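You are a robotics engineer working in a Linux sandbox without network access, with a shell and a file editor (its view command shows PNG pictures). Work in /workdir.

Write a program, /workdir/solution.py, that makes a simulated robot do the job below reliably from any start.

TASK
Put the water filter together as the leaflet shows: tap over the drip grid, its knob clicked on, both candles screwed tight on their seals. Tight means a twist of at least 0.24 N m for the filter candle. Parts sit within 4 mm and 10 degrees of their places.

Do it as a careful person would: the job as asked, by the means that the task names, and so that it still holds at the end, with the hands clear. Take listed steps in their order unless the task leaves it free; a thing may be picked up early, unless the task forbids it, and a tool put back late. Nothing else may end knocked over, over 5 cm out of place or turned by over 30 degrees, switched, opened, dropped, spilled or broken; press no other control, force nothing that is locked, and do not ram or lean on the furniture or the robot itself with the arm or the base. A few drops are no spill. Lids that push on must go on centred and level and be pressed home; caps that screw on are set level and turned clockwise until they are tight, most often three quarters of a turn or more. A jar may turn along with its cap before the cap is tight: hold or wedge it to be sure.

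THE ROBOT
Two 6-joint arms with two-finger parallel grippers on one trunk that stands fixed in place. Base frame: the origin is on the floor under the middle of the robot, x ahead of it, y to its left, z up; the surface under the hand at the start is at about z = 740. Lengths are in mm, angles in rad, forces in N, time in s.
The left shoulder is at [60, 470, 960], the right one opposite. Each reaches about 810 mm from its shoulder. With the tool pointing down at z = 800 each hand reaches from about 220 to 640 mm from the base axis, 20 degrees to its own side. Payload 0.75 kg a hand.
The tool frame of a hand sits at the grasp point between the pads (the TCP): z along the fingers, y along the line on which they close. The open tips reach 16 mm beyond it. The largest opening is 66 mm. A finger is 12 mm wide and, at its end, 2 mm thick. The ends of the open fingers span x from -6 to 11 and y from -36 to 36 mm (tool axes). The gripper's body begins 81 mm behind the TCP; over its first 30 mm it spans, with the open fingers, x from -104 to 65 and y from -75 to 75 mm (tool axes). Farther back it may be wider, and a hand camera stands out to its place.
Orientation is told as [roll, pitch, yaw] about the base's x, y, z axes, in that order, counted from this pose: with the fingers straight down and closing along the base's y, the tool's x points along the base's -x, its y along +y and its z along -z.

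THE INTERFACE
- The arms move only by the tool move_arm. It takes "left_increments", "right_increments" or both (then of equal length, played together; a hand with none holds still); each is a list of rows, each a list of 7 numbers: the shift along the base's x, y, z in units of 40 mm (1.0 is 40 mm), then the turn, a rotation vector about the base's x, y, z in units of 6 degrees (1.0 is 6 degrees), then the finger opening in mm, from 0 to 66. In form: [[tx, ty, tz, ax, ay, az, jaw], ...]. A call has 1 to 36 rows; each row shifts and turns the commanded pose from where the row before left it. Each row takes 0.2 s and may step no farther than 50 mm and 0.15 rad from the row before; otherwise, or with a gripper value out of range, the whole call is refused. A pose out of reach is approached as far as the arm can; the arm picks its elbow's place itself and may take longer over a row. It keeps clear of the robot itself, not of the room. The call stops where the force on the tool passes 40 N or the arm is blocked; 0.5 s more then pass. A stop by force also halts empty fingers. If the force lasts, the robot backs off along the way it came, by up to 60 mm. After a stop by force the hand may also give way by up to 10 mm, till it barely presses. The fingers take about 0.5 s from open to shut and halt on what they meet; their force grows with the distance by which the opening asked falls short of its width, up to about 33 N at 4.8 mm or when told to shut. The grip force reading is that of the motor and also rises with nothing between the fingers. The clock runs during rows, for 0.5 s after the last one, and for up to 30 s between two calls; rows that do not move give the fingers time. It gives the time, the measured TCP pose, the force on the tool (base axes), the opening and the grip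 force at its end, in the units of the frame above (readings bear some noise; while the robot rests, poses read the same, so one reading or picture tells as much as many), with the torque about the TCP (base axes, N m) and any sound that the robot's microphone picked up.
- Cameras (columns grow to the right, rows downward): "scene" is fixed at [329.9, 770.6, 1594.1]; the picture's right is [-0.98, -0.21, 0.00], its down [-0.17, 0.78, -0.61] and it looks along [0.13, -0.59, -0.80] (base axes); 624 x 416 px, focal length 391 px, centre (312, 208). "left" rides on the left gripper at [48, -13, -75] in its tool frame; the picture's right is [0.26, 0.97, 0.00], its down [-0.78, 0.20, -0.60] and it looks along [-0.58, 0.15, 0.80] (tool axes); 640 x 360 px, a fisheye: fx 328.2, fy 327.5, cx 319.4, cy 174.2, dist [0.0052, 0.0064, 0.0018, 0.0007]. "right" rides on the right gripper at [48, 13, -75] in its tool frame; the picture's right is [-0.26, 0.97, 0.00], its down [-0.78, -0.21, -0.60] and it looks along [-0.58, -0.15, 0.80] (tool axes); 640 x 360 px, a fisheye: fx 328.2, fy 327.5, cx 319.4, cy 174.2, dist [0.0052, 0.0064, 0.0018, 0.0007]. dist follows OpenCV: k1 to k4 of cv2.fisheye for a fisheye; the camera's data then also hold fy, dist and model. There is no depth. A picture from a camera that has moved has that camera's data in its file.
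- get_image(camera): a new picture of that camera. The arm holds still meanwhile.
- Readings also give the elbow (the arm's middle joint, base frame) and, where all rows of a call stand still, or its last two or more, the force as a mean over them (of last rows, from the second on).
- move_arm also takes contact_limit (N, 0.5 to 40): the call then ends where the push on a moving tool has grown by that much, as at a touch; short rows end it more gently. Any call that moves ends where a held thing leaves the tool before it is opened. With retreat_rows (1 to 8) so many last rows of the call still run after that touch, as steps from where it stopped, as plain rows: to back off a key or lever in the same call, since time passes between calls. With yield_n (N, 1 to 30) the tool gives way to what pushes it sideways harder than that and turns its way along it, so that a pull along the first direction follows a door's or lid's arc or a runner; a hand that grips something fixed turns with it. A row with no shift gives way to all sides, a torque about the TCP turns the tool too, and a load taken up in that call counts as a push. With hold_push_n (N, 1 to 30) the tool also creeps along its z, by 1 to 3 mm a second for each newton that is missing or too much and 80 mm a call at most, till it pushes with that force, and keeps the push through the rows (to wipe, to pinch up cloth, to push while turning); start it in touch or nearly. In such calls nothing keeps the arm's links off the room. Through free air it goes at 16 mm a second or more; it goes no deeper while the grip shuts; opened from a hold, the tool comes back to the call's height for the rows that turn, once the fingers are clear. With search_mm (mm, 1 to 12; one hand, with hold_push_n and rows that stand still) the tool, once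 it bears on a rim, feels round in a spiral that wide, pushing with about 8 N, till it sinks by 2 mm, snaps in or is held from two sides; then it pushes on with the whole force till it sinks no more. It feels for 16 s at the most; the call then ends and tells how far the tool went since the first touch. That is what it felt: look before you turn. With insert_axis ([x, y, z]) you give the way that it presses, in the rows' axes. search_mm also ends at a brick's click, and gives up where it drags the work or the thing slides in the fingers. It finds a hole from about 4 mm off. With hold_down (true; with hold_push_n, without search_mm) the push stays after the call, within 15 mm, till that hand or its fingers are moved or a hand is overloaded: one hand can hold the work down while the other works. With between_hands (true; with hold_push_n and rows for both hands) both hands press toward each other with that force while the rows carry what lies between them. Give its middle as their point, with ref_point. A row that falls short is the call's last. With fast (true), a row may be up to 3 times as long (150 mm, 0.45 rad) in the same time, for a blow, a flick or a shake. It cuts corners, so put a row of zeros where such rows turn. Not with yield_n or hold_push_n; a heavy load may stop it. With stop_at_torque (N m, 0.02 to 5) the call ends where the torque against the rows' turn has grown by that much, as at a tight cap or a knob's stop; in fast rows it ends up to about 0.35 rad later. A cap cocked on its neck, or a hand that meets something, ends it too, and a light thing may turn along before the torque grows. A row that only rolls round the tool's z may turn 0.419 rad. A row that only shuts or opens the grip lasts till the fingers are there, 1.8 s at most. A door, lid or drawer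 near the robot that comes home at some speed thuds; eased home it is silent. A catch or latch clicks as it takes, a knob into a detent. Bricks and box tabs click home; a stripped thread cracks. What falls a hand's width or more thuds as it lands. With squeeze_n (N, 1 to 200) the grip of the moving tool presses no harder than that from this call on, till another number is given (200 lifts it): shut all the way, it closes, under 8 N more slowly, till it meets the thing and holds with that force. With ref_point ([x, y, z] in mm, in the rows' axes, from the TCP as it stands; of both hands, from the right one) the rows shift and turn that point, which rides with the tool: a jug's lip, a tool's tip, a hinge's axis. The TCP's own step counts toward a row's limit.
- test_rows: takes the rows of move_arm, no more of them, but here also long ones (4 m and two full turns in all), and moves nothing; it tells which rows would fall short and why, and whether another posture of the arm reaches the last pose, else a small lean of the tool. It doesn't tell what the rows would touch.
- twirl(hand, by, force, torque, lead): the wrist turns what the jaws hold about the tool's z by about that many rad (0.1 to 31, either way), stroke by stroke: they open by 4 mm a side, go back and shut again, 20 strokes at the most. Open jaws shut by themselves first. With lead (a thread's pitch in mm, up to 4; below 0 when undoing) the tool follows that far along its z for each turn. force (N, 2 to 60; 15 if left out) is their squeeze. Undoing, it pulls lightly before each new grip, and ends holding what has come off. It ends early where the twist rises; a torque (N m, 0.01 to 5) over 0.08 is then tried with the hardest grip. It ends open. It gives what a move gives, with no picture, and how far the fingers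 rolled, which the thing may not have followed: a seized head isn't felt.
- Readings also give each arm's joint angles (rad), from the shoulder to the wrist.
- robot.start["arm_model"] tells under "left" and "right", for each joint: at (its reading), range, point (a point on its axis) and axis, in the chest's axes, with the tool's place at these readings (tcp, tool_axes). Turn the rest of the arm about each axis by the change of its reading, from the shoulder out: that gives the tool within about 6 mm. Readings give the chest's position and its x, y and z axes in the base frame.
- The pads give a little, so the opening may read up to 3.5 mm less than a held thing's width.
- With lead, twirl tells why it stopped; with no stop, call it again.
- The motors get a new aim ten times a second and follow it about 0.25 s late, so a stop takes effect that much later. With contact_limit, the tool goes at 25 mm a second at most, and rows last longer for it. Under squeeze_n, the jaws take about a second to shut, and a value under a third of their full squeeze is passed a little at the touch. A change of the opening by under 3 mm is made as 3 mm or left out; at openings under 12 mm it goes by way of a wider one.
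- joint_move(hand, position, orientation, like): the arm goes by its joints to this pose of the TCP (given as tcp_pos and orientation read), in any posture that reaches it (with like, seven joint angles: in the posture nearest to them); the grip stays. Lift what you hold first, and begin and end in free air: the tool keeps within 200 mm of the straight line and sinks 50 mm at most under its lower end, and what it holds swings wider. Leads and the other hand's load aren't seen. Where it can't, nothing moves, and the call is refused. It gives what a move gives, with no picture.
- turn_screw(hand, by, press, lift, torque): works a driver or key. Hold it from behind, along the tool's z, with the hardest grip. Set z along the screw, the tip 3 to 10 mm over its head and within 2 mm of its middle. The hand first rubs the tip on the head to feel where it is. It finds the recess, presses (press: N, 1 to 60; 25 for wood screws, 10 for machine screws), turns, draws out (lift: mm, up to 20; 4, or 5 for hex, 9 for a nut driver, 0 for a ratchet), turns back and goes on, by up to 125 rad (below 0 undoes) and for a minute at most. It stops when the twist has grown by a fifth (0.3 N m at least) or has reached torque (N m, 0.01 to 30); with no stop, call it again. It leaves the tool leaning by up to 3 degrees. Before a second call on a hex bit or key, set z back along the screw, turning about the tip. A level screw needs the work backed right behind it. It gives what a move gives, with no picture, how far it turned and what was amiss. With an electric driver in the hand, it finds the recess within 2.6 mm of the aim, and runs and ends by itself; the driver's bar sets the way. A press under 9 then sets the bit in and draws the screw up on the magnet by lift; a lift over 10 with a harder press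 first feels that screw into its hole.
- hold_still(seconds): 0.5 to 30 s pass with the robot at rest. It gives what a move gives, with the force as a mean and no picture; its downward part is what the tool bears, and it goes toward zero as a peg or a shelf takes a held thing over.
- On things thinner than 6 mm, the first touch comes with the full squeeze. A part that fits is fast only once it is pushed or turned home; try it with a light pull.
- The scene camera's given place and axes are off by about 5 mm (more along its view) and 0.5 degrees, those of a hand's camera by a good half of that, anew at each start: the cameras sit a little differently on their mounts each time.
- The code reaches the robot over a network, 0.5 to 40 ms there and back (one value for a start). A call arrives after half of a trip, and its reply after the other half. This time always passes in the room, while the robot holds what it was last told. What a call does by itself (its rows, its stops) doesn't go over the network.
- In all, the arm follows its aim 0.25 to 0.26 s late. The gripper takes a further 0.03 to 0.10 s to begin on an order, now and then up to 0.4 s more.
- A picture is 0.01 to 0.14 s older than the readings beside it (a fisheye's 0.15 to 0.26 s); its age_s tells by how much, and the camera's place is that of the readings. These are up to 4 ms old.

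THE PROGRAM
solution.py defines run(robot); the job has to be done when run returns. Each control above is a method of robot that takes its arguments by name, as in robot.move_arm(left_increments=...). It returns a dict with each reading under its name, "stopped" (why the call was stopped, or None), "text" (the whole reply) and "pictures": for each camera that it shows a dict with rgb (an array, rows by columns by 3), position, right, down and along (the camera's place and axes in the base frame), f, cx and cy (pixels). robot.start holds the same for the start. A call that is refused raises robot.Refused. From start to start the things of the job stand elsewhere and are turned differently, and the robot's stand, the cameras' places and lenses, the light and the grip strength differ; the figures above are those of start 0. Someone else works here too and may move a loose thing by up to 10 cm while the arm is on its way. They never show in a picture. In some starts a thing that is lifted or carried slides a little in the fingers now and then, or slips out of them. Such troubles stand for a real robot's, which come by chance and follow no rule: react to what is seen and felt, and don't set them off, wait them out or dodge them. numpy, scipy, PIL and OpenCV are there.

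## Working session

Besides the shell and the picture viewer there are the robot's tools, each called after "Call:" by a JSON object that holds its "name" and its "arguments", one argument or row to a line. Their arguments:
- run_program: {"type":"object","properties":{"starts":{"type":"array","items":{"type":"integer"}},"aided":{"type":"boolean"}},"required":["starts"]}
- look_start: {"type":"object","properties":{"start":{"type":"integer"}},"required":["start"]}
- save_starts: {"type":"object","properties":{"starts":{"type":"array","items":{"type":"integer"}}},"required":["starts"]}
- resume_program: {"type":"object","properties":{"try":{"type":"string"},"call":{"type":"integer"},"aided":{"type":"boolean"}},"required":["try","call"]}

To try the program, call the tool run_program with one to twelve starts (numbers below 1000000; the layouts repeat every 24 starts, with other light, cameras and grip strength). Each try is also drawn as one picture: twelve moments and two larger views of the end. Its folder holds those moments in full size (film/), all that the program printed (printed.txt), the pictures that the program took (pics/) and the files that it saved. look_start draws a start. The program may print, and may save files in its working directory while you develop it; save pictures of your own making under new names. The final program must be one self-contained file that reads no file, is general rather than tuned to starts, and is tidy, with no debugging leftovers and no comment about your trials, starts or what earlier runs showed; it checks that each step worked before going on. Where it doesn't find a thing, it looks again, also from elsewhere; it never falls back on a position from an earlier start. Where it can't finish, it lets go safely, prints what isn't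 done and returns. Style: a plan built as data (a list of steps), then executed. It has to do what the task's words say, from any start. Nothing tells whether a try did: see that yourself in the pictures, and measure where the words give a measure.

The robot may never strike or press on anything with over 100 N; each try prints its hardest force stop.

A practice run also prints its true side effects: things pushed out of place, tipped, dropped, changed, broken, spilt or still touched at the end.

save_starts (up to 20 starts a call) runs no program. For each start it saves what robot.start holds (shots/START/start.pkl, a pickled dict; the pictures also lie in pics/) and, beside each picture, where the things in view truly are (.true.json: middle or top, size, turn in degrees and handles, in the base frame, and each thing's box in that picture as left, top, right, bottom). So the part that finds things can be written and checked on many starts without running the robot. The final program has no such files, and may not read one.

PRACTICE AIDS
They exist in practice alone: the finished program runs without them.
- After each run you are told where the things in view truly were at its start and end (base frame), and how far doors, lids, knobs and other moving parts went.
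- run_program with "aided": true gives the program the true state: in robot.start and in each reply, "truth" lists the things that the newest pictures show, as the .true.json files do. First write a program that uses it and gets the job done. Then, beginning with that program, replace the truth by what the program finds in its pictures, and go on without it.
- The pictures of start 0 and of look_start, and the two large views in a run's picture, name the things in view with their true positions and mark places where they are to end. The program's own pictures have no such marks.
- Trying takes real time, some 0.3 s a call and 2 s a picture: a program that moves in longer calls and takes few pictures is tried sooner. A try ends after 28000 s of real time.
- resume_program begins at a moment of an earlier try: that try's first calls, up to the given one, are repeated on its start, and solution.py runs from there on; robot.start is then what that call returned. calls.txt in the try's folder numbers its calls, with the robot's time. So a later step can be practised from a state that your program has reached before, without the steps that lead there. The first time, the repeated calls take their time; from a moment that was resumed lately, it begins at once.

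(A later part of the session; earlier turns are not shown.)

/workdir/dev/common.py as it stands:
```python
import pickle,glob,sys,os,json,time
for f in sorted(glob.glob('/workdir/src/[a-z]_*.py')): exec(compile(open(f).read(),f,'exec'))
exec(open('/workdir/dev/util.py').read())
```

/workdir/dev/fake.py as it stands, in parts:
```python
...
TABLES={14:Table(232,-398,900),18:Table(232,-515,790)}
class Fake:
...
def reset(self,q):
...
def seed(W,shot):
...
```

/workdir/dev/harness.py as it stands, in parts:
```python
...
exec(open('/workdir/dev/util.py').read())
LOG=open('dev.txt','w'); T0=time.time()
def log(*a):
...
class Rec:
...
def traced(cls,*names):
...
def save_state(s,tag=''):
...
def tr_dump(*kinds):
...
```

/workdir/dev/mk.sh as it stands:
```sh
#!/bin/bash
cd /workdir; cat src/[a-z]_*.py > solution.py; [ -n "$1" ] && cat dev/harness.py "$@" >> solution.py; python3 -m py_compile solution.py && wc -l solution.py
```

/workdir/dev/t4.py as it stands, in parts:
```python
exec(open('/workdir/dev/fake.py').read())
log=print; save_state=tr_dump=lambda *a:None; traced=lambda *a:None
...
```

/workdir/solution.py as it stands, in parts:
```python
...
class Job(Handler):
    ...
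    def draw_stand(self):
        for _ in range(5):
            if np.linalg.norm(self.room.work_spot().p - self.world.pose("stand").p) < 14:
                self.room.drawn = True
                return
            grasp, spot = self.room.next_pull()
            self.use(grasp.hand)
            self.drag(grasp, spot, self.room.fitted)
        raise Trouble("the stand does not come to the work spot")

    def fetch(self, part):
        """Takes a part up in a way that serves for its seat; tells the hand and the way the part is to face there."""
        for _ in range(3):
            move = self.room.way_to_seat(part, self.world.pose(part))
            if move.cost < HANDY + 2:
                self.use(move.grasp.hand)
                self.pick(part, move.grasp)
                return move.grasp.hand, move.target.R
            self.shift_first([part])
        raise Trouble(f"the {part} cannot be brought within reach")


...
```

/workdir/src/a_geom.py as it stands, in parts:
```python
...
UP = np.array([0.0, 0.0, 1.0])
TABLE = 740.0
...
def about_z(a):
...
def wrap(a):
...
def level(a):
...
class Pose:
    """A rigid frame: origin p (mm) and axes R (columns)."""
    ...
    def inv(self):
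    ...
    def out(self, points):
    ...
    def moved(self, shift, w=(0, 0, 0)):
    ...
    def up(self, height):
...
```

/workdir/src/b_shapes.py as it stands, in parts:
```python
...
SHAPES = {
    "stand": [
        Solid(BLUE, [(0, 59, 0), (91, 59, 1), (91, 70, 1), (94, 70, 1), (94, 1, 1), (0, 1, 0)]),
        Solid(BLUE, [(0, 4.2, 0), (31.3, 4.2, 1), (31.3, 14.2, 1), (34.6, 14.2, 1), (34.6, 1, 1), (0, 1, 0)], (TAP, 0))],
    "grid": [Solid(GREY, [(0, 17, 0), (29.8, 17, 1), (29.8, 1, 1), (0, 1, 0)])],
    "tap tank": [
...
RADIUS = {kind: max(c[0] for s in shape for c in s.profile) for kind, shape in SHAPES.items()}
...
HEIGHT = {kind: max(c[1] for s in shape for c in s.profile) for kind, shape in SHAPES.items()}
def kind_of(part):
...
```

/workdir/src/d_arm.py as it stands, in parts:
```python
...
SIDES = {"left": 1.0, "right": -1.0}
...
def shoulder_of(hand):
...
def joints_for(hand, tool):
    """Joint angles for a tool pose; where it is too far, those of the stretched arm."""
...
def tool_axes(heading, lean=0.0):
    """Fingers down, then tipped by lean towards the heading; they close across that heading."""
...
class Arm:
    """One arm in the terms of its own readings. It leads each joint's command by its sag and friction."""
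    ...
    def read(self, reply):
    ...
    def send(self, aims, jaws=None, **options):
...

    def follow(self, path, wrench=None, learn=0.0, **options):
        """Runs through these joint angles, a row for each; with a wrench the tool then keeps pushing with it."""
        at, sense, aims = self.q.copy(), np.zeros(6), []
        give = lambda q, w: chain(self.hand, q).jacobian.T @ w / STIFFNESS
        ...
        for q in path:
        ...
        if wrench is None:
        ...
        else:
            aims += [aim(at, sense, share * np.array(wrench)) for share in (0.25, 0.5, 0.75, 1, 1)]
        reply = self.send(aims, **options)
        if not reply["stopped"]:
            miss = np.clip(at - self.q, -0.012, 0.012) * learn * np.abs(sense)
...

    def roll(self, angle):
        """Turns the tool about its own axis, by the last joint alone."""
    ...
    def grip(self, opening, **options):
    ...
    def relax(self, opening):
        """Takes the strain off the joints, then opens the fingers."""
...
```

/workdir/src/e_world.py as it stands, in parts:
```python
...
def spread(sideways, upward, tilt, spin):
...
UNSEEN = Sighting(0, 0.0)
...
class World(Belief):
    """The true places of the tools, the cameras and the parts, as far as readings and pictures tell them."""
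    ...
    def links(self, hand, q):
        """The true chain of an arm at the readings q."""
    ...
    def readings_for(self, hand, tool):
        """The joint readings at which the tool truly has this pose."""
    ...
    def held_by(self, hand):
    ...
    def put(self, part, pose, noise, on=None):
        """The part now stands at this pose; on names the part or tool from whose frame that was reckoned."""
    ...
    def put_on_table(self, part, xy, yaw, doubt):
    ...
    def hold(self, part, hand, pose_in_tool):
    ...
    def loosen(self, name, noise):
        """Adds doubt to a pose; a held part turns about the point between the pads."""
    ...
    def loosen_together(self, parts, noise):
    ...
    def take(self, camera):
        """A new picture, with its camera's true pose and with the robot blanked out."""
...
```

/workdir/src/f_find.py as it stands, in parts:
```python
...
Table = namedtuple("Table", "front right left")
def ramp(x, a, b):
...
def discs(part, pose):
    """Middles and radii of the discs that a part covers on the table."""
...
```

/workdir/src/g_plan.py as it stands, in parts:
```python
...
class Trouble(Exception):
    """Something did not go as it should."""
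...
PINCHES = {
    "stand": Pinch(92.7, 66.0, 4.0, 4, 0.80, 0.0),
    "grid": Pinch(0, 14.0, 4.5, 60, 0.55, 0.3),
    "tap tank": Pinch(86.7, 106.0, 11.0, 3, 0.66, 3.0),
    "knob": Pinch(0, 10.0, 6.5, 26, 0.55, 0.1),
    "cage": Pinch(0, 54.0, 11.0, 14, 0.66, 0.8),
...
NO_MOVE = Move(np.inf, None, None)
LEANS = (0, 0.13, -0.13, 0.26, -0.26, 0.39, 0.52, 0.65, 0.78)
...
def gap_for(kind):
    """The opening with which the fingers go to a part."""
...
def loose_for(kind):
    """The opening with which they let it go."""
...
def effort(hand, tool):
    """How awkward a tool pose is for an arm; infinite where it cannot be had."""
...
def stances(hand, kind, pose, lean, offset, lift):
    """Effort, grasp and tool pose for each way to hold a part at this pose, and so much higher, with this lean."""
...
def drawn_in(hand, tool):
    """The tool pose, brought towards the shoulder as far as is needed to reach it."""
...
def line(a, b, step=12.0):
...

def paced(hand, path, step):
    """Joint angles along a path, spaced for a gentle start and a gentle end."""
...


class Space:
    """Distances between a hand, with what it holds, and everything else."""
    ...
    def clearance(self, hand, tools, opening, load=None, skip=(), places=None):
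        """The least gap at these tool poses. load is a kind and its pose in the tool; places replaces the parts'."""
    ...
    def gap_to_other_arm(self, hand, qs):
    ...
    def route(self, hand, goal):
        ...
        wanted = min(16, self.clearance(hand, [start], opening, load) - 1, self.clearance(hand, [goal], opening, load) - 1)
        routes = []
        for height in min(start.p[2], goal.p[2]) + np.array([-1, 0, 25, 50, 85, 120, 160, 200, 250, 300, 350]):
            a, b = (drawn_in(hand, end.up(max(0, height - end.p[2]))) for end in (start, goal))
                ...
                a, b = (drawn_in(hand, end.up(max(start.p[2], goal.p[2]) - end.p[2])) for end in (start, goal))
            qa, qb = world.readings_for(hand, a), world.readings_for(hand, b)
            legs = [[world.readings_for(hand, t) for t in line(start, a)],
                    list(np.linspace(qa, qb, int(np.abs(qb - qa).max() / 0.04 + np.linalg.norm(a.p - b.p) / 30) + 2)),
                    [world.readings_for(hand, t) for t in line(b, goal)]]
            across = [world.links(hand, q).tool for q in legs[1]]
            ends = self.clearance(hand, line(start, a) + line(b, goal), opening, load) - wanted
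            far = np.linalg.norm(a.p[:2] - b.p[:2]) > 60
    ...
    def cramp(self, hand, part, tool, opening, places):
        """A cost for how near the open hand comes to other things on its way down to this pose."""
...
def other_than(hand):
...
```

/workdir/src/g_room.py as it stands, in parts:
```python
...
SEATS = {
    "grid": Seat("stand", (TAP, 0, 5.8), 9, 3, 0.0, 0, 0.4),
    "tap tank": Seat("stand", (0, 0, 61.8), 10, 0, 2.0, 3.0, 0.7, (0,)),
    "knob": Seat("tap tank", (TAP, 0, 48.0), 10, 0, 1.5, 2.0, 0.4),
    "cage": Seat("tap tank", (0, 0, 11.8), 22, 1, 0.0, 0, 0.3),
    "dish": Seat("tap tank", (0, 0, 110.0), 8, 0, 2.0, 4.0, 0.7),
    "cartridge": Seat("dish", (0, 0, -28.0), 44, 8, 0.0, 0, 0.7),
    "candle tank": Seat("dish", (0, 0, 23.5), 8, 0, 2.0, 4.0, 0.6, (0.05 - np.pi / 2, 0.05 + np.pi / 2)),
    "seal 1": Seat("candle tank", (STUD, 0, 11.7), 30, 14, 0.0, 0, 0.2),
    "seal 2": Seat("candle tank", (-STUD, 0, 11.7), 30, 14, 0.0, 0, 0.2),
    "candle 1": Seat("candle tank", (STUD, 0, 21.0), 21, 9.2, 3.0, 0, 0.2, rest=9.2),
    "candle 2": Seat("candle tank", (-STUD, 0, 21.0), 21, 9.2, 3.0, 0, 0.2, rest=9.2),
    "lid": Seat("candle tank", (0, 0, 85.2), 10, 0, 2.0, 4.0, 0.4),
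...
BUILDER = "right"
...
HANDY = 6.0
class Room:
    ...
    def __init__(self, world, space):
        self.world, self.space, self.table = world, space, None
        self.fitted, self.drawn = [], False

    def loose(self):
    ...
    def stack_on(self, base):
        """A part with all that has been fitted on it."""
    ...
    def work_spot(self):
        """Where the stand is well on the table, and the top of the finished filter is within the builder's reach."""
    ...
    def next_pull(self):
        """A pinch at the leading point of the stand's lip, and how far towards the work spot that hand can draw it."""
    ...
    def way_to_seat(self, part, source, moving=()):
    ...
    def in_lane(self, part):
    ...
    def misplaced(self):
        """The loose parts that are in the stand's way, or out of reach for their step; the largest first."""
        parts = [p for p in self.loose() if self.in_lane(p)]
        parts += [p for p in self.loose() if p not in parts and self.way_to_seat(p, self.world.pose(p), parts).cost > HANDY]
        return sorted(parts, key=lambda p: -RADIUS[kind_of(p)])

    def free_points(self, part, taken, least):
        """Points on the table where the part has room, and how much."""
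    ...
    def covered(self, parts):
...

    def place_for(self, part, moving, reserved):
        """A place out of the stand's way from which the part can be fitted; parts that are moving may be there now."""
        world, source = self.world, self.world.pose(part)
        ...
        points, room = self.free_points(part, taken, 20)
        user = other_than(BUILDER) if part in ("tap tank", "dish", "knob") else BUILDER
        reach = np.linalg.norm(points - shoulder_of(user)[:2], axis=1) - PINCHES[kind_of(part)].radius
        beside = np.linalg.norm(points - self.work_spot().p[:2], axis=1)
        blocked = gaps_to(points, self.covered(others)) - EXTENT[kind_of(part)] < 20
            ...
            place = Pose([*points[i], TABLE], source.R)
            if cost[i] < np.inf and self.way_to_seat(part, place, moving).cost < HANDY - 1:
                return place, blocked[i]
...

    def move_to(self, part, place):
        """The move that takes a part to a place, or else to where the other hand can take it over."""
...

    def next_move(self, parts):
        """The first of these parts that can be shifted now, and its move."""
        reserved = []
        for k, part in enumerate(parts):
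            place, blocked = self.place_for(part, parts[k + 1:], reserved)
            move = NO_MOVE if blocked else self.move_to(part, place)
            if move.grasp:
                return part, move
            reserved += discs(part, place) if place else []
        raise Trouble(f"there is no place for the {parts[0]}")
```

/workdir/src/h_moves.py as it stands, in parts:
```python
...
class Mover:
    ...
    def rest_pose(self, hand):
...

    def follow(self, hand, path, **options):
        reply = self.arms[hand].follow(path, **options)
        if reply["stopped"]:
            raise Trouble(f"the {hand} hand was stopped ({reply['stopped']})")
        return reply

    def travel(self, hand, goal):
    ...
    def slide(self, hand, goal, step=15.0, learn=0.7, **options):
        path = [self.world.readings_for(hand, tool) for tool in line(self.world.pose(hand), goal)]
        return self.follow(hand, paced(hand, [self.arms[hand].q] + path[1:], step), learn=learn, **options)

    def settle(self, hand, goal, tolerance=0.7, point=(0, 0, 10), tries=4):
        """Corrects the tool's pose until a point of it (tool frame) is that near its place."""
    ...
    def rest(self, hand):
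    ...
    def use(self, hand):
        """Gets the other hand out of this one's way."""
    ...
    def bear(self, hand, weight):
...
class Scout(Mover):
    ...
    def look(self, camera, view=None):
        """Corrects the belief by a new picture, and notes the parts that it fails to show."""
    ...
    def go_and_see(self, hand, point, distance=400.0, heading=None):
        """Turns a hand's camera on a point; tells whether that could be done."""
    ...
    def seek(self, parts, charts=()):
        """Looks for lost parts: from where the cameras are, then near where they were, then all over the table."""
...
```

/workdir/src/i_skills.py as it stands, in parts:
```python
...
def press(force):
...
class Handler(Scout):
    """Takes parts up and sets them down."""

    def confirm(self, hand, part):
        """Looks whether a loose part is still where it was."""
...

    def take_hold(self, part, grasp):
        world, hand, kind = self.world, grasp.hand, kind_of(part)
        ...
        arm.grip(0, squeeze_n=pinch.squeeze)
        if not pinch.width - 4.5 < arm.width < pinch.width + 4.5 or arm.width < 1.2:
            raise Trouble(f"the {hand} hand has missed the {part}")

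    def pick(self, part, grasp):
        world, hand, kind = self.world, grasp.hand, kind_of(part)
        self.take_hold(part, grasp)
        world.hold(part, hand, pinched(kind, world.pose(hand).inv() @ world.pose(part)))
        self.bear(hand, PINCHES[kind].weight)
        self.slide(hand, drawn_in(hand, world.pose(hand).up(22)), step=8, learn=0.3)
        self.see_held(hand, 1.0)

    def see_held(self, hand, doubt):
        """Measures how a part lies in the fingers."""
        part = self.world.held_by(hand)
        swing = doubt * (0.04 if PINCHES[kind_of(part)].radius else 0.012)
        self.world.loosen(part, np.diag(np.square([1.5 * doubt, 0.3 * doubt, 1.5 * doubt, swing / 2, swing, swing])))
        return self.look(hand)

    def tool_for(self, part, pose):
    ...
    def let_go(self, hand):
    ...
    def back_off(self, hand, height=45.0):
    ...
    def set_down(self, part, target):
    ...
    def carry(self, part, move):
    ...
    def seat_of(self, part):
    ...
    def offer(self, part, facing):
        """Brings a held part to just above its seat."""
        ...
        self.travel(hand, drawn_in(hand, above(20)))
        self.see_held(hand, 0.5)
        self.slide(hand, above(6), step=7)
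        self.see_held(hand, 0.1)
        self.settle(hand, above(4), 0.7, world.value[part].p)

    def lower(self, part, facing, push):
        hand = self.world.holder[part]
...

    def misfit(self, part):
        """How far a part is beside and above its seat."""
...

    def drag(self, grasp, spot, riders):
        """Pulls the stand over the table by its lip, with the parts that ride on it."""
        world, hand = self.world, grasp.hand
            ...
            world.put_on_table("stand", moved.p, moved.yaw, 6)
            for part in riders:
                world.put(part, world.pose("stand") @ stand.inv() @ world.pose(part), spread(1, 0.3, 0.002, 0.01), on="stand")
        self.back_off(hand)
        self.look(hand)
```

View /workdir/shots/14/pics/000_scene.png

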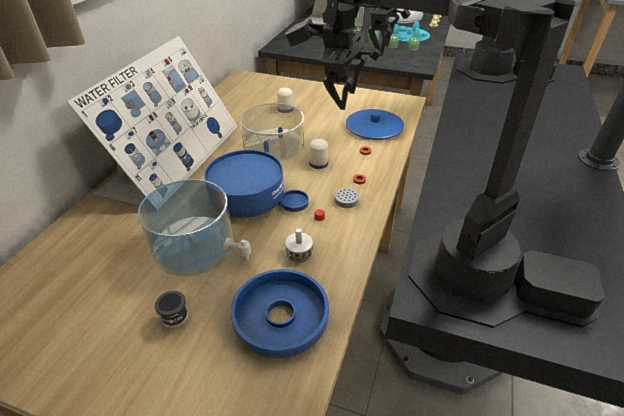

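```bash
cd /workdir; python3 - <<'EOF'
def sub(f,a,b,n=1):
    s=open(f).read(); assert s.count(a)>=1,(f,a); open(f,'w').write(s.replace(a,b) if n==0 else s.replace(a,b,n))
f='src/g_room.py'
sub(f,'''or out of reach for their step; the largest first."""''','''or out of reach for their step; the large ones first."""''')
sub(f,'''        return sorted(parts, key=lambda p: -RADIUS[kind_of(p)])''','''        return sorted(parts, key=lambda p: (p == "lid") - 2 * (RADIUS[kind_of(p)] > 50) - RADIUS[kind_of(p)] / 100)''')
sub(f,'''    def place_for(self, part, moving, reserved):
        """A place out of the stand's way from which the part can be fitted; parts that are moving may be there now."""''',
'''    def place_for(self, part, moving, reserved, handy):
        """A place out of the stand's way; if handy, one from which the part can be fitted.

        It also tells whether one of the parts that are moving is still there.
        """''')
sub(f,'''        user = other_than(BUILDER) if part in ("tap tank", "dish", "knob") else BUILDER
        reach = np.linalg.norm(points - shoulder_of(user)[:2], axis=1) - PINCHES[kind_of(part)].radius
''','''        users = [other_than(BUILDER) if part in ("tap tank", "dish", "knob") else BUILDER] if handy else SIDES
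        reach = np.min([np.linalg.norm(points - shoulder_of(h)[:2], axis=1) for h in users], 0) - PINCHES[kind_of(part)].radius
''')
sub(f,'''            if cost[i] < np.inf and self.way_to_seat(part, place, moving).cost < HANDY - 1:''',
'''            if cost[i] < np.inf and (not handy or self.way_to_seat(part, place, moving).cost < HANDY - 1):''')
s=open(f).read(); a=s.index('    def next_move')
s=s[:a]+'''    def next_move(self, parts):
        """The first of these parts that can be shifted now, and its move; at the least, one out of the stand's way."""
        for handy, group in ((True, parts), (False, [p for p in parts if self.in_lane(p)])):
            reserved = []
            for k, part in enumerate(group):
                place, blocked = self.place_for(part, group[k + 1:], reserved, handy)
                move = NO_MOVE if blocked else self.move_to(part, place)
                if move.grasp:
                    return part, move
                reserved += discs(part, place) if place else []
        return None, NO_MOVE

    def spare_place(self, part):
        """The nearest free place on the table at which a held part can be set down."""
        world, hand, source = self.world, self.world.holder[part], self.world.pose(part)
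        standing = [p for p in world.parts if not world.holder[p]]
        points = self.free_points(part, self.covered(standing), 20)[0]
        points = points[np.argsort(np.linalg.norm(points - self.came_from.get(part, source.p)[:2], axis=1))]
        for point, angle in product(points[::2], (0, 0.6, -0.6, 1.2, -1.2)):
            place = Pose([*point, TABLE], about_z(source.yaw + angle))
            tool = place @ world.value[part].inv()
            if (max(effort(hand, tool), effort(hand, tool.up(30))) < HANDY - 2
                    and self.space.cramp(hand, part, tool, loose_for(kind_of(part)), None) < 2):
                return place
        raise Trouble(f"there is no place for the {part}")
'''
s=s.replace("        self.fitted, self.drawn = [], False\n","        self.fitted, self.drawn, self.came_from = [], False, {}\n")
open(f,'w').write(s)

sub('src/d_arm.py','''    def follow(self, path, wrench=None, learn=0.0, **options):
        """Runs through these joint angles, a row for each; with a wrench the tool then keeps pushing with it."""''',
'''    def follow(self, path, wrench=None, learn=0.0):
        """Runs through these joint angles, a row for each; with a wrench the tool then keeps pushing with it."""''')
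sub('src/d_arm.py','''        reply = self.send(aims, **options)
''','''        reply = self.send(aims)
''')

s=open('src/i_skills.py').read()
a=s.index('    def confirm'); b=s.index('    def take_hold')
s=s[:a]+'''    def unsettle(self):
        """Allows for the play in the stack after it was touched."""
        for base in ("stand", "tap tank", "dish", "candle tank"):
            if base == "stand" or base in self.room.fitted:
                self.world.loosen_together(self.room.stack_on(base), spread(0.7, 0, 0, 0.01))

    def confirm(self, hand, part):
        """Looks whether a part is still where it was."""
        if part in self.room.fitted:
            return self.look(hand)
        self.world.loosen_together(self.room.stack_on(part), spread(3, 0, 0, 0.03))
        seen = self.look(hand).get(part, UNSEEN)
        if seen.samples > 10 and seen.match < 0.35:
            self.doubted.add(part)
            raise Trouble(f"the {part} is not where it was")

'''+s[b:]
s=s.replace('''        if not pinch.width - 4.5 < arm.width < pinch.width + 4.5 or arm.width < 1.2:
            raise Trouble(f"the {hand} hand has missed the {part}")
''','''        if not self.grips(hand, part):
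            raise Trouble(f"the {hand} hand has missed the {part}")

    def grips(self, hand, part):
        width = self.arms[hand].width
        return width > 1.2 and abs(width - PINCHES[kind_of(part)].width) < 4.5
''')
s=s.replace('''        self.take_hold(part, grasp)
        world.hold(''','''        self.take_hold(part, grasp)
        if world.pose(part).p[2] < TABLE + 3:
            self.room.came_from[part] = world.pose(part).p
        world.hold(''')
s=s.replace('''        part = self.world.held_by(hand)
        swing = doubt * (0.04 if PINCHES[kind_of(part)].radius else 0.012)
        self.world.loosen(part, np.diag(np.square([1.5 * doubt, 0.3 * doubt, 1.5 * doubt, swing / 2, swing, swing])))
        return self.look(hand)
''','''        part, view = self.world.held_by(hand), self.world.take(hand)
        swing = 0.04 if PINCHES[kind_of(part)].radius else 0.012
        for scale in (doubt, 4.0) if self.grips(hand, part) else ():
            self.world.loosen(part, np.diag(np.square(scale * np.array([1.5, 0.3, 1.5, swing / 2, swing, swing]))))
            if self.look(hand, view).get(part, UNSEEN).match > 0.28:
                return
        raise Trouble(f"the {part} does not sit well in the {hand} hand")
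''')
s=s.replace('''        self.see_held(hand, 0.5)
''','''        self.see_held(hand, 1.0)
        if SEATS[part].on == "stand" and "stand" in self.doubted:
            raise Trouble("the stand is not where it was")
''')
s=s.replace("self.see_held(hand, 0.1)","self.see_held(hand, 0.2)")
a=s.index('    def lower'); b=s.index('    def misfit')
s=s[:a]+'''    def lower(self, part, facing):
        """Lets a held part down into its seat, and stirs it round a little so that it finds its way in."""
        world, hand, seat = self.world, self.world.holder[part], SEATS[part]
        goal = self.tool_for(part, Pose(self.seat_of(part), facing).up(seat.drop))
        self.slide(hand, goal, step=4, learn=0, wrench=press(seat.push))
        if seat.stir:
            circles = [goal.moved(seat.stir * min(3, k + 1, 17 - k) / 3 * level(k * np.pi / 4)) for k in range(18)]
            self.arms[hand].load = self.arms[hand].load + press(seat.push)
            self.follow(hand, [world.readings_for(hand, tool) for tool in circles], wrench=press(0))
            self.bear(hand, PINCHES[kind_of(part)].weight)
        self.unsettle()

    def push_down(self, hand, force):
        self.slide(hand, self.world.pose(hand), learn=0, wrench=press(force))

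'''+s[b:]
s=s.replace('''    def drag(self, grasp, spot, riders):
        """Pulls the stand over the table by its lip, with the parts that ride on it."""''','''    def drag(self, grasp, spot):
        """Pulls the stand over the table by its lip, with the parts that ride on it."""''')
s=s.replace('''            for part in riders:
                world.put(part, world.pose("stand") @ stand.inv() @ world.pose(part), spread(1, 0.3, 0.002, 0.01), on="stand")
        self.back_off(hand)
        self.look(hand)
''','''            self.reckon_grid()
        self.back_off(hand)
        self.look(hand)

    def reckon_grid(self):
        if "grid" in self.room.fitted:
            self.world.put("grid", Pose(self.seat_of("grid")), spread(1, 0.3, 0.002, 0.01), on="stand")

    def steady(self, part, hand, side):
        """Pinches a fitted part's rim, as near the bearing side as there is room, and holds it down."""
        pose, space = self.world.pose(part), self.space
        options = [(cost + 4 * lean ** 2 + 2 * wrap(grasp.bearing - side) ** 2, grasp, tool)
                   for lean in LEANS if lean <= PINCHES[part].lean
                   for cost, grasp, tool in stances(hand, part, pose, lean, 0, 35)]
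        for _, grasp, tool in sorted(options, key=lambda o: o[0])[:60]:
            if (space.gap_to_other_arm(hand, [joints_for(hand, tool.up(h)) for h in (0, 40)]) > 0
                    and space.cramp(hand, part, tool, gap_for(part), None) < 3):
                self.take_hold(part, grasp)
                return self.push_down(hand, 9)
        raise Trouble(f"the {part} cannot be held down")
''')
s=s.replace('''with the parts that ride on it."""''','''with the grid in its tray."""''')
open('src/i_skills.py','w').write(s)

sub('src/h_moves.py','''    def follow(self, hand, path, **options):
        reply = self.arms[hand].follow(path, **options)
        if reply["stopped"]:
            raise Trouble(f"the {hand} hand was stopped ({reply['stopped']})")
        return reply
''','''    def follow(self, hand, path, **options):
        stopped = self.arms[hand].follow(path, **options)["stopped"]
        if stopped:
            raise Trouble(f"the {hand} hand was stopped ({stopped})")
''')
sub('src/h_moves.py','''        return self.follow(hand, paced(hand, [self.arms''','''        self.follow(hand, paced(hand, [self.arms''')
EOF
cat > src/j_job.py <<'EOF'


# ---------------------------------------------------------------- the job

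PITCH, STROKE = 3.0, 5.6
SCREWING_GRIP, SCREWING_PRESS = 68.0, 10.0
TIGHT = 0.36


class Job(Handler):
    """The steps of the plan. Each can be begun again after a trouble."""

    # ---- preparing the table

    def shift_first(self, parts):
        """Shifts one of these parts to a better place; tells whether there was one."""
        part, move = self.room.next_move(parts)
        if part:
            self.use(move.grasp.hand)
            self.carry(part, move)
        return bool(part)

    def make_room(self):
        for _ in range(24):
            if not self.shift_first(self.room.misplaced()):
                break
        if any(self.room.in_lane(part) for part in self.room.loose()):
            raise Trouble("the way of the stand is not clear")

    def draw_stand(self):
        for _ in range(6):
            self.make_room()
            if np.linalg.norm(self.room.work_spot().p - self.world.pose("stand").p) < 12:
                self.room.drawn = True
                return
            grasp, spot = self.room.next_pull()
            self.use(grasp.hand)
            self.drag(grasp, spot)
        raise Trouble("the stand does not come to the work spot")

    # ---- fitting a part

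    def fetch(self, part):
        """Takes a part up in a way that serves for its seat; tells the way that it is to face there."""
        for _ in range(4):
            move = self.room.way_to_seat(part, self.world.pose(part))
            if move.cost < HANDY + 2 or not self.shift_first([part]) and move.grasp:
                self.use(move.grasp.hand)
                self.pick(part, move.grasp)
                return move.target.R
        raise Trouble(f"the {part} cannot be brought within reach")

    def insert(self, part):
        """Fetches a part and lowers it into its seat; tells the hand that still holds it."""
        facing = self.fetch(part)
        hand, seat = self.world.holder[part], SEATS[part]
        for _ in range(3):
            self.offer(part, facing)
            self.lower(part, facing)
            if self.misfit(part)[1] < seat.drop + 5:
                return hand
            self.back_off(hand, 15)
        raise Trouble(f"the {part} does not go in")

    def leave(self, part):
        """Lets a part go in its seat, and draws the hand back."""
        world, hand, seat = self.world, self.world.holder[part], SEATS[part]
        self.let_go(hand)
        pose = world.pose(part)
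        place = Pose([*pose.p[:2], self.seat_of(part)[2] + seat.rest], about_z(pose.yaw))
        world.put(part, place, spread(1.5, 2 + (seat.drop - seat.rest) / 3, 0.02, 0.02), on=seat.on)
        self.back_off(hand, 45 if seat.at[2] > 40 or seat.on != "candle tank" and part != "cage" else 80)
        return hand

    def fault(self, part, hand):
        """Looks how a part sits. Below 1 it is well in its seat."""
        world, seat, kind = self.world, SEATS[part], kind_of(part)
        seen = self.look(hand).get(part, UNSEEN) if RADIUS[kind] < 50 else UNSEEN
        for distance in (260, 330):
            if seen.samples > 12 and seen.match > 0.3:
                break
            if self.go_and_see(hand, world.pose(part).out([0, 0, 0.7 * HEIGHT[kind]]), distance):
                seen = self.look(hand).get(part, UNSEEN)
        if seen.match < 0.2:
            self.doubted.add(part)
            raise Trouble(f"the {part} is not to be seen in its seat")
        pose, (beside, above) = world.pose(part), self.misfit(part)
        askew = min(abs(wrap(pose.yaw - world.pose("stand").yaw - yaw)) for yaw in seat.yaws) if seat.yaws else 0
        return max(beside / 4.5, (above - seat.rest) / (3 + (seat.drop - seat.rest) / 3),
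                   pose.tilt * RADIUS[kind] / 1.3, askew / 0.09)

    def accept(self, part):
        """Notes a part as fitted, level in its seat."""
        world, seat, pose = self.world, SEATS[part], self.world.pose(part)
        yaw = pose.yaw
        if seat.yaws:
            yaw += np.pi * (abs(wrap(yaw - world.pose("stand").yaw - seat.yaws[0])) > np.pi / 2)
        place = Pose([*pose.p[:2], self.seat_of(part)[2] + seat.rest], about_z(yaw))
        world.put(part, place, spread(0.6, 0 if seat.rest else 0.3, 0.001, 0.01), on=seat.on)
        self.room.fitted.append(part)

    def fit(self, part):
        for bearable in (1.0, 1.2, 1.5, 2.0):
            self.insert(part)
            if self.fault(part, self.leave(part)) < bearable:
                return self.accept(part)
        raise Trouble(f"the {part} does not sit well")

    def click_on(self, part):
        """Sets the knob on its stem and presses it until it clicks, while the other hand holds the tank down."""
        hand, tank = self.insert(part), SEATS[part].on
        arm, helper = self.arms[hand], other_than(hand)
        self.steady(tank, helper, self.world.pose(tank).yaw + np.pi)
        arm.heard = ""
        for force in (17, 23, 30):
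            if not arm.heard:
                self.push_down(hand, force)
        if not arm.heard:
            raise Trouble(f"the {part} does not click")
        self.unsettle()
        self.leave(part)
        self.accept(part)
        self.let_go(helper)
        self.back_off(helper)
        self.unsettle()
        self.look(hand)
        self.look(helper)

    # ---- screwing a candle down

    def wound_back(self, part, height=0.0):
        """The upright pose of the builder's tool round a candle, turned as far back as a stroke needs."""
        tool = Pose(self.world.pose(part).p, tool_axes(0.0)).up(SCREWING_GRIP + height)
        return tool @ Pose(R=about_z(SIDES[BUILDER] * joints_for(BUILDER, tool)[5] - STROKE / 2))

    def stroke(self, part):
        """Turns a gripped candle, in ever smaller steps as it nears its seal; tells whether it came tight."""
        arm, turned = self.arms[BUILDER], 0.0
        while turned < STROKE - 0.01:
            to_go = self.misfit(part)[1] * 2 * np.pi / PITCH
            step = min(STROKE - turned, max(0.08, 0.4 * (to_go - 1.2)) if to_go < 12 else STROKE)
            arm.roll(step)
            turned += step
            self.world.value[part] = self.world.value[part].up(-step * PITCH / (2 * np.pi))
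            if not self.grips(BUILDER, part):
                raise Trouble(f"the {part} has slipped from the fingers")
            if arm.torque[2] > TIGHT:
                return True
        return False

    def tighten(self, part):
        world, hand, arm = self.world, BUILDER, self.arms[BUILDER]
        self.use(hand)
        arm.jaw = 60.0
        self.travel(hand, self.wound_back(part, 30))
        self.look(hand)
        self.settle(hand, self.wound_back(part, 24), 1.2, tries=2)
        self.slide(hand, self.wound_back(part), step=6)
        for _ in range(6):
            self.settle(hand, self.wound_back(part), 1.3, tries=2)
            arm.grip(0, squeeze_n=200)
            self.push_down(hand, SCREWING_PRESS)
            tight = self.stroke(part)
            arm.relax(56)
            if tight:
                break
            arm.roll(-STROKE)
            self.unsettle()
            self.look(hand)
        self.back_off(hand, 50)
        self.unsettle()
        world.loosen_together(self.room.stack_on(SEATS[part].on), spread(0, 0, 0, 0.05))
        world.loosen(part, spread(0, 1.5, 0, 0))
        self.look(hand)
        if not tight or self.misfit(part)[1] > 3.5:
            raise Trouble(f"the {part} does not come tight on its seal")

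    # ---- troubles

    def empty_hands(self):
        """Sets down what the hands hold, or notes that it is lost, and draws them back."""
        for hand, arm in self.arms.items():
            part = self.world.held_by(hand)
            if part and not self.grips(hand, part):
                self.world.put_on_table(part, self.world.pose(part).p, 0.0, 30)
                self.doubted.add(part)
            if not self.world.held_by(hand) and np.linalg.norm(self.world.pose(hand).p - self.rest_pose(hand).p) > 40:
                self.let_go(hand)
                self.back_off(hand, 70)
        for hand in SIDES:
            if part := self.world.held_by(hand):
                self.use(hand)
                self.bear(hand, PINCHES[kind_of(part)].weight)
                self.set_down(part, self.room.spare_place(part))

    def take_stock(self):
        """Looks over the table, and seeks the loose parts that are not where they were."""
        self.look("scene")
        movable = self.room.loose() + ["stand"] * ("tap tank" not in self.room.fitted)
        lost = [part for part in movable if part in self.doubted or part not in self.world.parts]
        self.seek(lost)
        if "stand" in lost:
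            self.reckon_grid()

    def withdraw(self):
        for hand in SIDES:
            self.rest(hand)

    def carry_out(self, step):
        """Does a step, and begins it again after a trouble; tells the trouble that made it give up, if any."""
        trouble = None
        for _ in range(TRIES):
            try:
                if trouble:
                    self.empty_hands()
                    self.withdraw()
                if self.room.table:
                    self.take_stock()
                return step.action(self, *step.parts)
            except (Trouble, self.robot.Refused) as error:
                trouble = error
                print(f"Trouble in '{step.text}': {error}")
        return trouble

    def stand_down(self):
        for action in (self.empty_hands, self.withdraw):
            try:
                action()
            except (Trouble, self.robot.Refused) as error:
                print(f"Trouble in standing down: {error}")


Step = namedtuple("Step", "text action parts", defaults=((),))
TRIES = 5
PLAN = [
    Step("find the parts", Job.survey),
    Step("lay the drip grid in the tray", Job.fit, ["grid"]),
    Step("draw the stand within reach of both hands", Job.draw_stand),
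    Step("set the tap tank on the stand, its tap over the grid", Job.fit, ["tap tank"]),
    Step("click the knob on the tap", Job.click_on, ["knob"]),
    Step("set the stone cage in the tap tank", Job.fit, ["cage"]),
    Step("set the middle dish on the tap tank", Job.fit, ["dish"]),
    Step("hang the cartridge in the dish", Job.fit, ["cartridge"]),
    Step("set the candle tank on the dish", Job.fit, ["candle tank"]),
    Step("put a seal on the first stud", Job.fit, ["seal 1"]),
    Step("put a seal on the second stud", Job.fit, ["seal 2"]),
    Step("set a candle on the first stud", Job.fit, ["candle 1"]),
    Step("screw the first candle tight", Job.tighten, ["candle 1"]),
    Step("set a candle on the second stud", Job.fit, ["candle 2"]),
    Step("screw the second candle tight", Job.tighten, ["candle 2"]),
    Step("put the lid on", Job.fit, ["lid"]),
    Step("take the hands away", Job.withdraw),
]


def run(robot):
    job = Job(robot)
    for k, step in enumerate(PLAN):
        if job.carry_out(step):
            job.stand_down()
            print("Not done: " + "; ".join(later.text for later in PLAN[k:]) + ".")
            return
    print("The water filter is put together.")
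EOF
cat > dev/t3.py <<'EOF'
exec(open('/workdir/dev/fake.py').read())
for shot in map(int,sys.argv[1:]):
    r=Fake(shot); s=Handler(r); r.job=s; W=s.world; n=seed(W,shot); room=s.room; room.table=TABLES.get(shot%24,Table(285,-548,750))
    if n<13: print(shot,'incomplete'); continue
    t=time.time(); out=[]
    m=room.way_to_seat('grid',W.pose('grid')); room.fitted.append('grid'); W.put('grid',W.pose('stand')@Pose(SEATS['grid'].at),np.eye(6)*1e-6)
    for it in range(20):
        p,m=room.next_move(room.misplaced())
        if not p: break
        out.append(f'{p}>{m.target.p[0]:.0f},{m.target.p[1]:.0f}{m.grasp.hand[0]}{m.cost:.0f}'); W.put_on_table(p,m.target.p,m.target.yaw,1)
    print('==',shot,len(out),' '.join(out),'LEFT',room.misplaced())
    print('  '+'; '.join(f'{p} {m.cost:.1f}{m.grasp and m.grasp.hand[0]}{m.grasp and m.grasp.lean}' for p in room.loose() for m in [room.way_to_seat(p,W.pose(p))] if m.cost>2.8),round(time.time()-t),flush=True)
EOF
dev/mk.sh; pkill -f t3.py; OMP_NUM_THREADS=1 python3 dev/t3.py 14 18 0 1 2 3 4 > /tmp/a.txt 2>&1 & OMP_NUM_THREADS=1 python3 dev/t3.py 5 6 7 8 9 10 11 >/tmp/b.txt 2>&1; wait; cat /tmp/a.txt /tmp/b.txt
```

```text
2010 solution.py
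== 14 10 candle tank>550,-20l1 candle tank>565,-260r1 cage>277,7l0 cage>337,-338r0 candle 1>276,6l0 candle 1>441,-354r0 candle 2>276,-279r3 seal 1>268,88l0 seal 2>268,-362r1 lid>461,806l3 LEFT ['lid']
  cartridge 3.4l0.65; lid infNoneNone 40
== 18 6 candle tank>655,-167r1 lid>386,-361r0 candle 1>561,-366r0 seal 2>523,-449r0 seal 1>613,-449r1 cage>277,100l0 LEFT []
  cartridge 3.4l0.65 22
== 0 6 candle tank>678,-200r1 lid>409,-364r0 cage>330,97l0 candle 1>524,-249r0 seal 1>546,-437r0 seal 2>366,-512r0 LEFT []
  cartridge 3.4l0.65 19
== 1 7 candle tank>663,-455r1 lid>454,-349r0 cage>435,7l0 cage>555,-218r0 candle 1>509,-504r0 seal 1>321,88l0 seal 2>381,-482r0 LEFT []
  cartridge 3.2l0.65 22
== 2 5 lid>454,-349r0 cage>330,82l0 candle 1>599,-429r0 seal 1>546,-242r0 seal 2>366,-482r0 LEFT []
  cartridge 3.4l0.65 16
== 3 6 candle tank>663,-185r1 lid>454,-349r0 cage>330,82l0 candle 1>599,-444r0 seal 1>366,-482r1 seal 2>486,-497r0 LEFT []
  cartridge 3.4l0.65 17
== 4 6 lid>454,-349r0 cage>330,37l0 cage>360,-488r1 candle 1>599,-444r0 seal 2>321,73l0 seal 1>576,-272r1 LEFT []
  cartridge 3.1l0.65 17
== 5 5 lid>409,-364r0 cage>330,82l0 candle 1>539,-249r0 seal 1>546,-437r0 seal 2>366,-512r0 LEFT []
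  cartridge 3.1l0.65 19
== 6 6 lid>409,-364r0 cage>330,7l0 cage>570,-398r0 candle 1>539,-234r0 seal 1>321,88l0 seal 2>516,-482r0 LEFT []
  cartridge 3.0l0.65 18
== 7 6 lid>454,-349r0 cage>330,-8l0 cage>360,-488r0 candle 1>614,-414r0 seal 1>321,73l0 seal 2>546,-242r0 LEFT []
  cartridge 3.3l0.65 20
== 8 5 lid>439,-364r0 cage>330,97l0 candle 1>554,-249r0 seal 1>576,-437r0 seal 2>366,-497r0 LEFT []
  cartridge 3.0l0.65 17
== 9 5 lid>439,-364r0 cage>405,22l0 cage>540,-233r0 candle 1>599,-429r0 seal 2>366,-497r0 LEFT []
  cartridge 3.4l0.65 25
== 10 6 lid>409,-364r0 cage>330,67l0 cage>525,-248r0 candle 1>569,-414r0 seal 1>321,88l0 seal 2>486,-497r0 LEFT []
  cartridge 3.3l0.65 19
== 11 5 lid>409,-364r0 cage>330,97l0 candle 1>539,-234r0 seal 1>561,-422r0 seal 2>486,-497r0 LEFT []
  cartridge 3.0l0.65 15
```

```bash
cd /workdir; head -5 runs/020_start0/calls.txt | cut -c1-300; cat >> dev/fake.py <<'EOF'
World.take=lambda s,c:None
def _roll(self,angle):
    self.want=self.q+np.r_[0,0,0,0,0,angle]; _roll0(self,angle)
    J=self.robot.job; c=[p for p in J.room.fitted if kind_of(p)=='candle']
    if c and J.misfit(c[-1])[1]<0.05 and self.jaw==0: self.torque=np.array([0,0,0.5])
_roll0=Arm.roll; Arm.roll=_roll
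_pd=Handler.push_down
def _push(self,hand,force):
    _pd(self,hand,force)
    if force>=17: self.arms[hand].heard='snap'
Handler.push_down=_push
EOF
cat > dev/t4.py <<'EOF'
exec(open('/workdir/dev/fake.py').read())
for shot in map(int,sys.argv[1:]):
    r=Fake(shot); s=Job(r); r.job=s; W=s.world; seed(W,shot); s.room.table=TABLES.get(shot%24,Table(285,-548,750)); t=time.time()
    for h in ('right','left'): s.arms[h].reset(joints_for(h,s.rest_pose(h)))
    out=[]
    for st in PLAN[1:]:
        e=s.carry_out(st); out.append(f'{r.n}'+(f'/{r.short}' if r.short else ''))
        if e: print('GIVE UP',st.text); break
    print('==',shot,' '.join(out),round(time.time()-t),flush=True)
EOF
cat > dev/x3.py <<'EOF'
traced(Job,'pick','insert','lower','leave','drag','set_down','steady','tighten','empty_hands','seek','stand_down')
_fault=Job.fault
def fault(s,part,hand):
    f=_fault(s,part,hand); P=s.world.pose(part); log('FAULT',part,'%.2f'%f,np.round(s.misfit(part),1),'tilt %.3f'%P.tilt,'yaw %.1f'%np.degrees(wrap(P.yaw-s.world.pose('stand').yaw))); tr_dump(kind_of(part),kind_of(SEATS[part].on)); return f
Job.fault=fault
_lower=Job.lower
def lower(s,part,facing):
    log('offered',np.round(s.misfit(part),1)); _lower(s,part,facing); log('lowered',np.round(s.misfit(part),1))
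Job.lower=lower
_roll=Arm.roll
def roll(s,a):
    r=_roll(s,a); log('  roll %.2f q6 %.3f lag %.0f T'%(a,s.q[5],1000*(joints_for(s.hand,s.aim)[5]-s.q[5])),s.torque,s.reading.p,s.width,r['stopped'] or ''); return r
Arm.roll=roll
_print=print
def print(*a): log('PRINT',*a); _print(*a)
def go(s,first=0,last=99):
    try:
        for k,step in list(enumerate(PLAN))[first:last]:
            log('STEP',k,step.text,'clock',Rec.last['clock'] if Rec.n and hasattr(Rec,'last') and 'clock' in Rec.last else '')
            if s.carry_out(step): s.stand_down(); print('Not done from',step.text); break
            save_state(s,f'before step {k+1}')
            if k==0: log('table',s.room.table)
        s.world.take('scene'); tr_dump(*SHAPES)
    except Exception: log(traceback.format_exc()); _print('CRASH')
EOF
cat > dev/r.py <<'EOF'
def run(robot):
    go(Job(Rec(robot)))
EOF
OMP_NUM_THREADS=1 python3 dev/t4.py 14 18 1 > /tmp/a.txt 2>&1 & OMP_NUM_THREADS=1 python3 dev/t4.py 0 12 20 5 >/tmp/b.txt 2>&1; wait; cat /tmp/a.txt /tmp/b.txt
```

```text
1 2.0 s joint_move
2 3.8 s joint_move
3 3.8 s get_image
4 9.1 s move_arm
5 9.1 s get_image
== 14 13 140 156 177 190 206 218 233 245 257 269 318 330 379 407 411 80
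== 18 13 91 107 128 142 158 170 185 197 210 222 271 283 332 345 349 51
Trouble in 'put a seal on the first stud': there is no free way
Trouble in 'put a seal on the first stud': there is no free way
Trouble in 'put a seal on the first stud': there is no free way
Trouble in 'put a seal on the first stud': there is no free way
Trouble in 'put a seal on the first stud': there is no free way
GIVE UP put a seal on the first stud
== 1 13 96 110 131 144 160 172 187 252 57
== 0 13 84 98 119 132 148 160 175 187 199 211 260 272 321 334 338 38
== 12 13 84 98 119 133 149 161 176 188 200 213 262 274 323 336 340 50
== 20 13 93 109 130 143 159 171 186 197 210 223 272 284 333 346 350 54
== 5 13 75 89 110 123 139 151 166 178 190 202 251 263 312 325 329 41
```

```bash
cd /workdir; python3 - <<'EOF'
f='src/g_plan.py'; s=open(f).read()
s=s.replace('''def paced(hand, path, step):''','''def climb(hand, tool, height, swing):
    """Poses that lead up to a height, within reach; once well up, they swing round the shoulder by so much."""
    shoulder, poses = Pose(shoulder_of(hand)), [tool]
    rise = max(0.0, height - tool.p[2])
    for h in np.linspace(0, rise, int(rise / 12) + 2)[1:]:
        swung = shoulder @ Pose(R=about_z(swing * ramp(h, 30, 130))) @ shoulder.inv()
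        poses.append(drawn_in(hand, swung @ tool.up(h)))
    return poses


def paced(hand, path, step):''')
a=s.index('        routes = []\n'); b=s.index('            qa, qb = world.readings_for')
s=s[:a]+'''        (low, high), routes = sorted([start.p[2], goal.p[2]]), []
        heights = [low - 1, high] + [low + h for h in (25, 50, 85, 120, 160, 200, 250, 300, 350, 400) if low + h < 1200]
        for swing, height in product((0, 0.2, -0.2, 0.4, -0.4), heights):
            up, down = (climb(hand, end, height, swing * (end.p[2] < low + 60)) for end in (start, goal))
            a, b = up[-1], down[-1]
'''+s[b:]
s=s.replace('''            legs = [[world.readings_for(hand, t) for t in line(start, a)],''','''            legs = [[world.readings_for(hand, t) for t in up],''')
s=s.replace('''                    [world.readings_for(hand, t) for t in line(b, goal)]]''','''                    [world.readings_for(hand, t) for t in down[::-1]]]''')
s=s.replace('''self.clearance(hand, line(start, a) + line(b, goal), opening, load)''','''self.clearance(hand, up + down, opening, load)''')
open(f,'w').write(s)
EOF
sed -n '/def route/,/return legs/p' src/g_plan.py
cat >> dev/t4.py <<'EOF'
EOF
python3 - <<'EOF'
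f='/workdir/dev/t4.py'; s=open(f).read()
s=s.replace("for shot in","""_route=Space.route
def route(self,hand,goal):
    legs=_route(self,hand,goal); W=self.world; p=W.held_by(hand); A=W.arms[hand]
    qs=sum(legs,[])
    if qs:
        c=self.clearance(hand,[W.links(hand,q).tool for q in qs],max(A.width,A.jaw),p and (kind_of(p),W.value[p]))
        e=min(self.clearance(hand,[t],max(A.width,A.jaw),p and (kind_of(p),W.value[p])) for t in (W.pose(hand),goal))
        if c<min(e-2,10): print('  tight',hand,p,W.pose(hand).p.round(),goal.p.round(),round(c),round(e))
    return legs
Space.route=route
for shot in""",1)
open(f,'w').write(s)
EOF
OMP_NUM_THREADS=1 python3 dev/t4.py 1 2 3 4 6 7 8 9 > /tmp/a.txt 2>&1 & OMP_NUM_THREADS=1 python3 dev/t4.py 14 10 11 13 15 16 17 >/tmp/b.txt 2>&1; wait; cat /tmp/a.txt /tmp/b.txt
```

```text
    def route(self, hand, goal):
        """Legs of joint angles that lead to the goal: straight there, or up, across and down."""
        world, arm = self.world, self.world.arms[hand]
        part, start = world.held_by(hand), world.pose(hand)
        load, opening = part and (kind_of(part), world.value[part]), max(arm.width, arm.jaw)
        if not within_range(world.readings_for(hand, goal) * 0.995 + [0, 0, 0.03, 0, 0, 0]):
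            raise Trouble("a pose is out of reach")
        wanted = min(16, self.clearance(hand, [start], opening, load) - 1, self.clearance(hand, [goal], opening, load) - 1)
        (low, high), routes = sorted([start.p[2], goal.p[2]]), []
        heights = [low - 1, high] + [low + h for h in (25, 50, 85, 120, 160, 200, 250, 300, 350, 400) if low + h < 1200]
        for swing, height in product((0, 0.2, -0.2, 0.4, -0.4), heights):
            up, down = (climb(hand, end, height, swing * (end.p[2] < low + 60)) for end in (start, goal))
            a, b = up[-1], down[-1]
            qa, qb = world.readings_for(hand, a), world.readings_for(hand, b)
            legs = [[world.readings_for(hand, t) for t in up],
                    list(np.linspace(qa, qb, int(np.abs(qb - qa).max() / 0.04 + np.linalg.norm(a.p - b.p) / 30) + 2)),
                    [world.readings_for(hand, t) for t in down[::-1]]]
            across = [world.links(hand, q).tool for q in legs[1]]
            ends = self.clearance(hand, up + down, opening, load) - wanted
            far = np.linalg.norm(a.p[:2] - b.p[:2]) > 60
            middle = self.clearance(hand, across, opening, load) - (16 if far else wanted)
            floor = min(t.out(load[1].out(HULLS[load[0]]) if load else [[0, 0, 16]])[:, 2].min() for t in across) - TABLE
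            margin = min(ends, middle, floor - 15 * far, self.gap_to_other_arm(hand, sum(legs, [])[::2]))
            routes.append((margin, [leg for leg in legs if np.abs(leg[-1] - leg[0]).max() > 0.002]))
            if margin >= 0:
                break
        margin, legs = max(routes, key=lambda r: r[0])
        if margin < -12:
            raise Trouble("there is no free way")
        return legs
== 1 13 96 110 131 145 161 173 188 200 212 225 274 286 334 347 351 49
== 2 13 75 89 110 125 141 153 168 180 192 204 253 265 313 326 330 45
== 3 13 84 98 119 133 149 161 176 188 201 214 263 275 324 337 341 47
== 4 13 89 103 124 138 154 166 181 193 205 218 267 279 328 341 345 52
== 6 13 97 113 134 148 164 176 191 203 216 228 277 289 338 351 355 49
== 7 13 88 102 123 138 154 166 181 192 203 216 265 277 326 339 343 48
== 8 13 74 88 109 122 138 150 165 177 189 201 250 262 311 324 328 43
== 9 13 75 89 110 123 139 151 166 178 190 203 252 264 313 326 330 54
== 14 13 140 156 177 190 206 218 233 245 257 269 318 330 379 407 411 88
== 10 13 88 102 123 137 153 165 180 192 205 218 267 279 327 340 344 47
== 11 13 74 88 109 122 138 150 165 177 190 202 251 263 312 325 329 45
== 13 13 87 101 122 136 152 164 179 191 203 216 265 277 326 339 343 46
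== 15 13 85 99 120 135 151 163 178 190 203 216 265 277 325 338 342 48
== 16 13 88 102 123 137 153 165 180 191 203 216 265 277 326 339 343 51
== 17 13 74 88 109 122 138 150 165 177 189 201 250 262 310 323 327 39
```

```bash
cd /workdir; sed -i "s/^LOG=open('dev.txt','w'); T0=time.time()/LOG=open('dev.txt','w'); T0=time.time(); LOG.write(time.ctime()+' cpus %d\\\\n'%os.cpu_count())/" dev/harness.py; grep -n "^LOG" dev/harness.py; dev/mk.sh dev/x3.py dev/r.py
```

```text
6:LOG=open('dev.txt','w'); T0=time.time(); LOG.write(time.ctime()+' cpus %d\n'%os.cpu_count())
2127 solution.py
```

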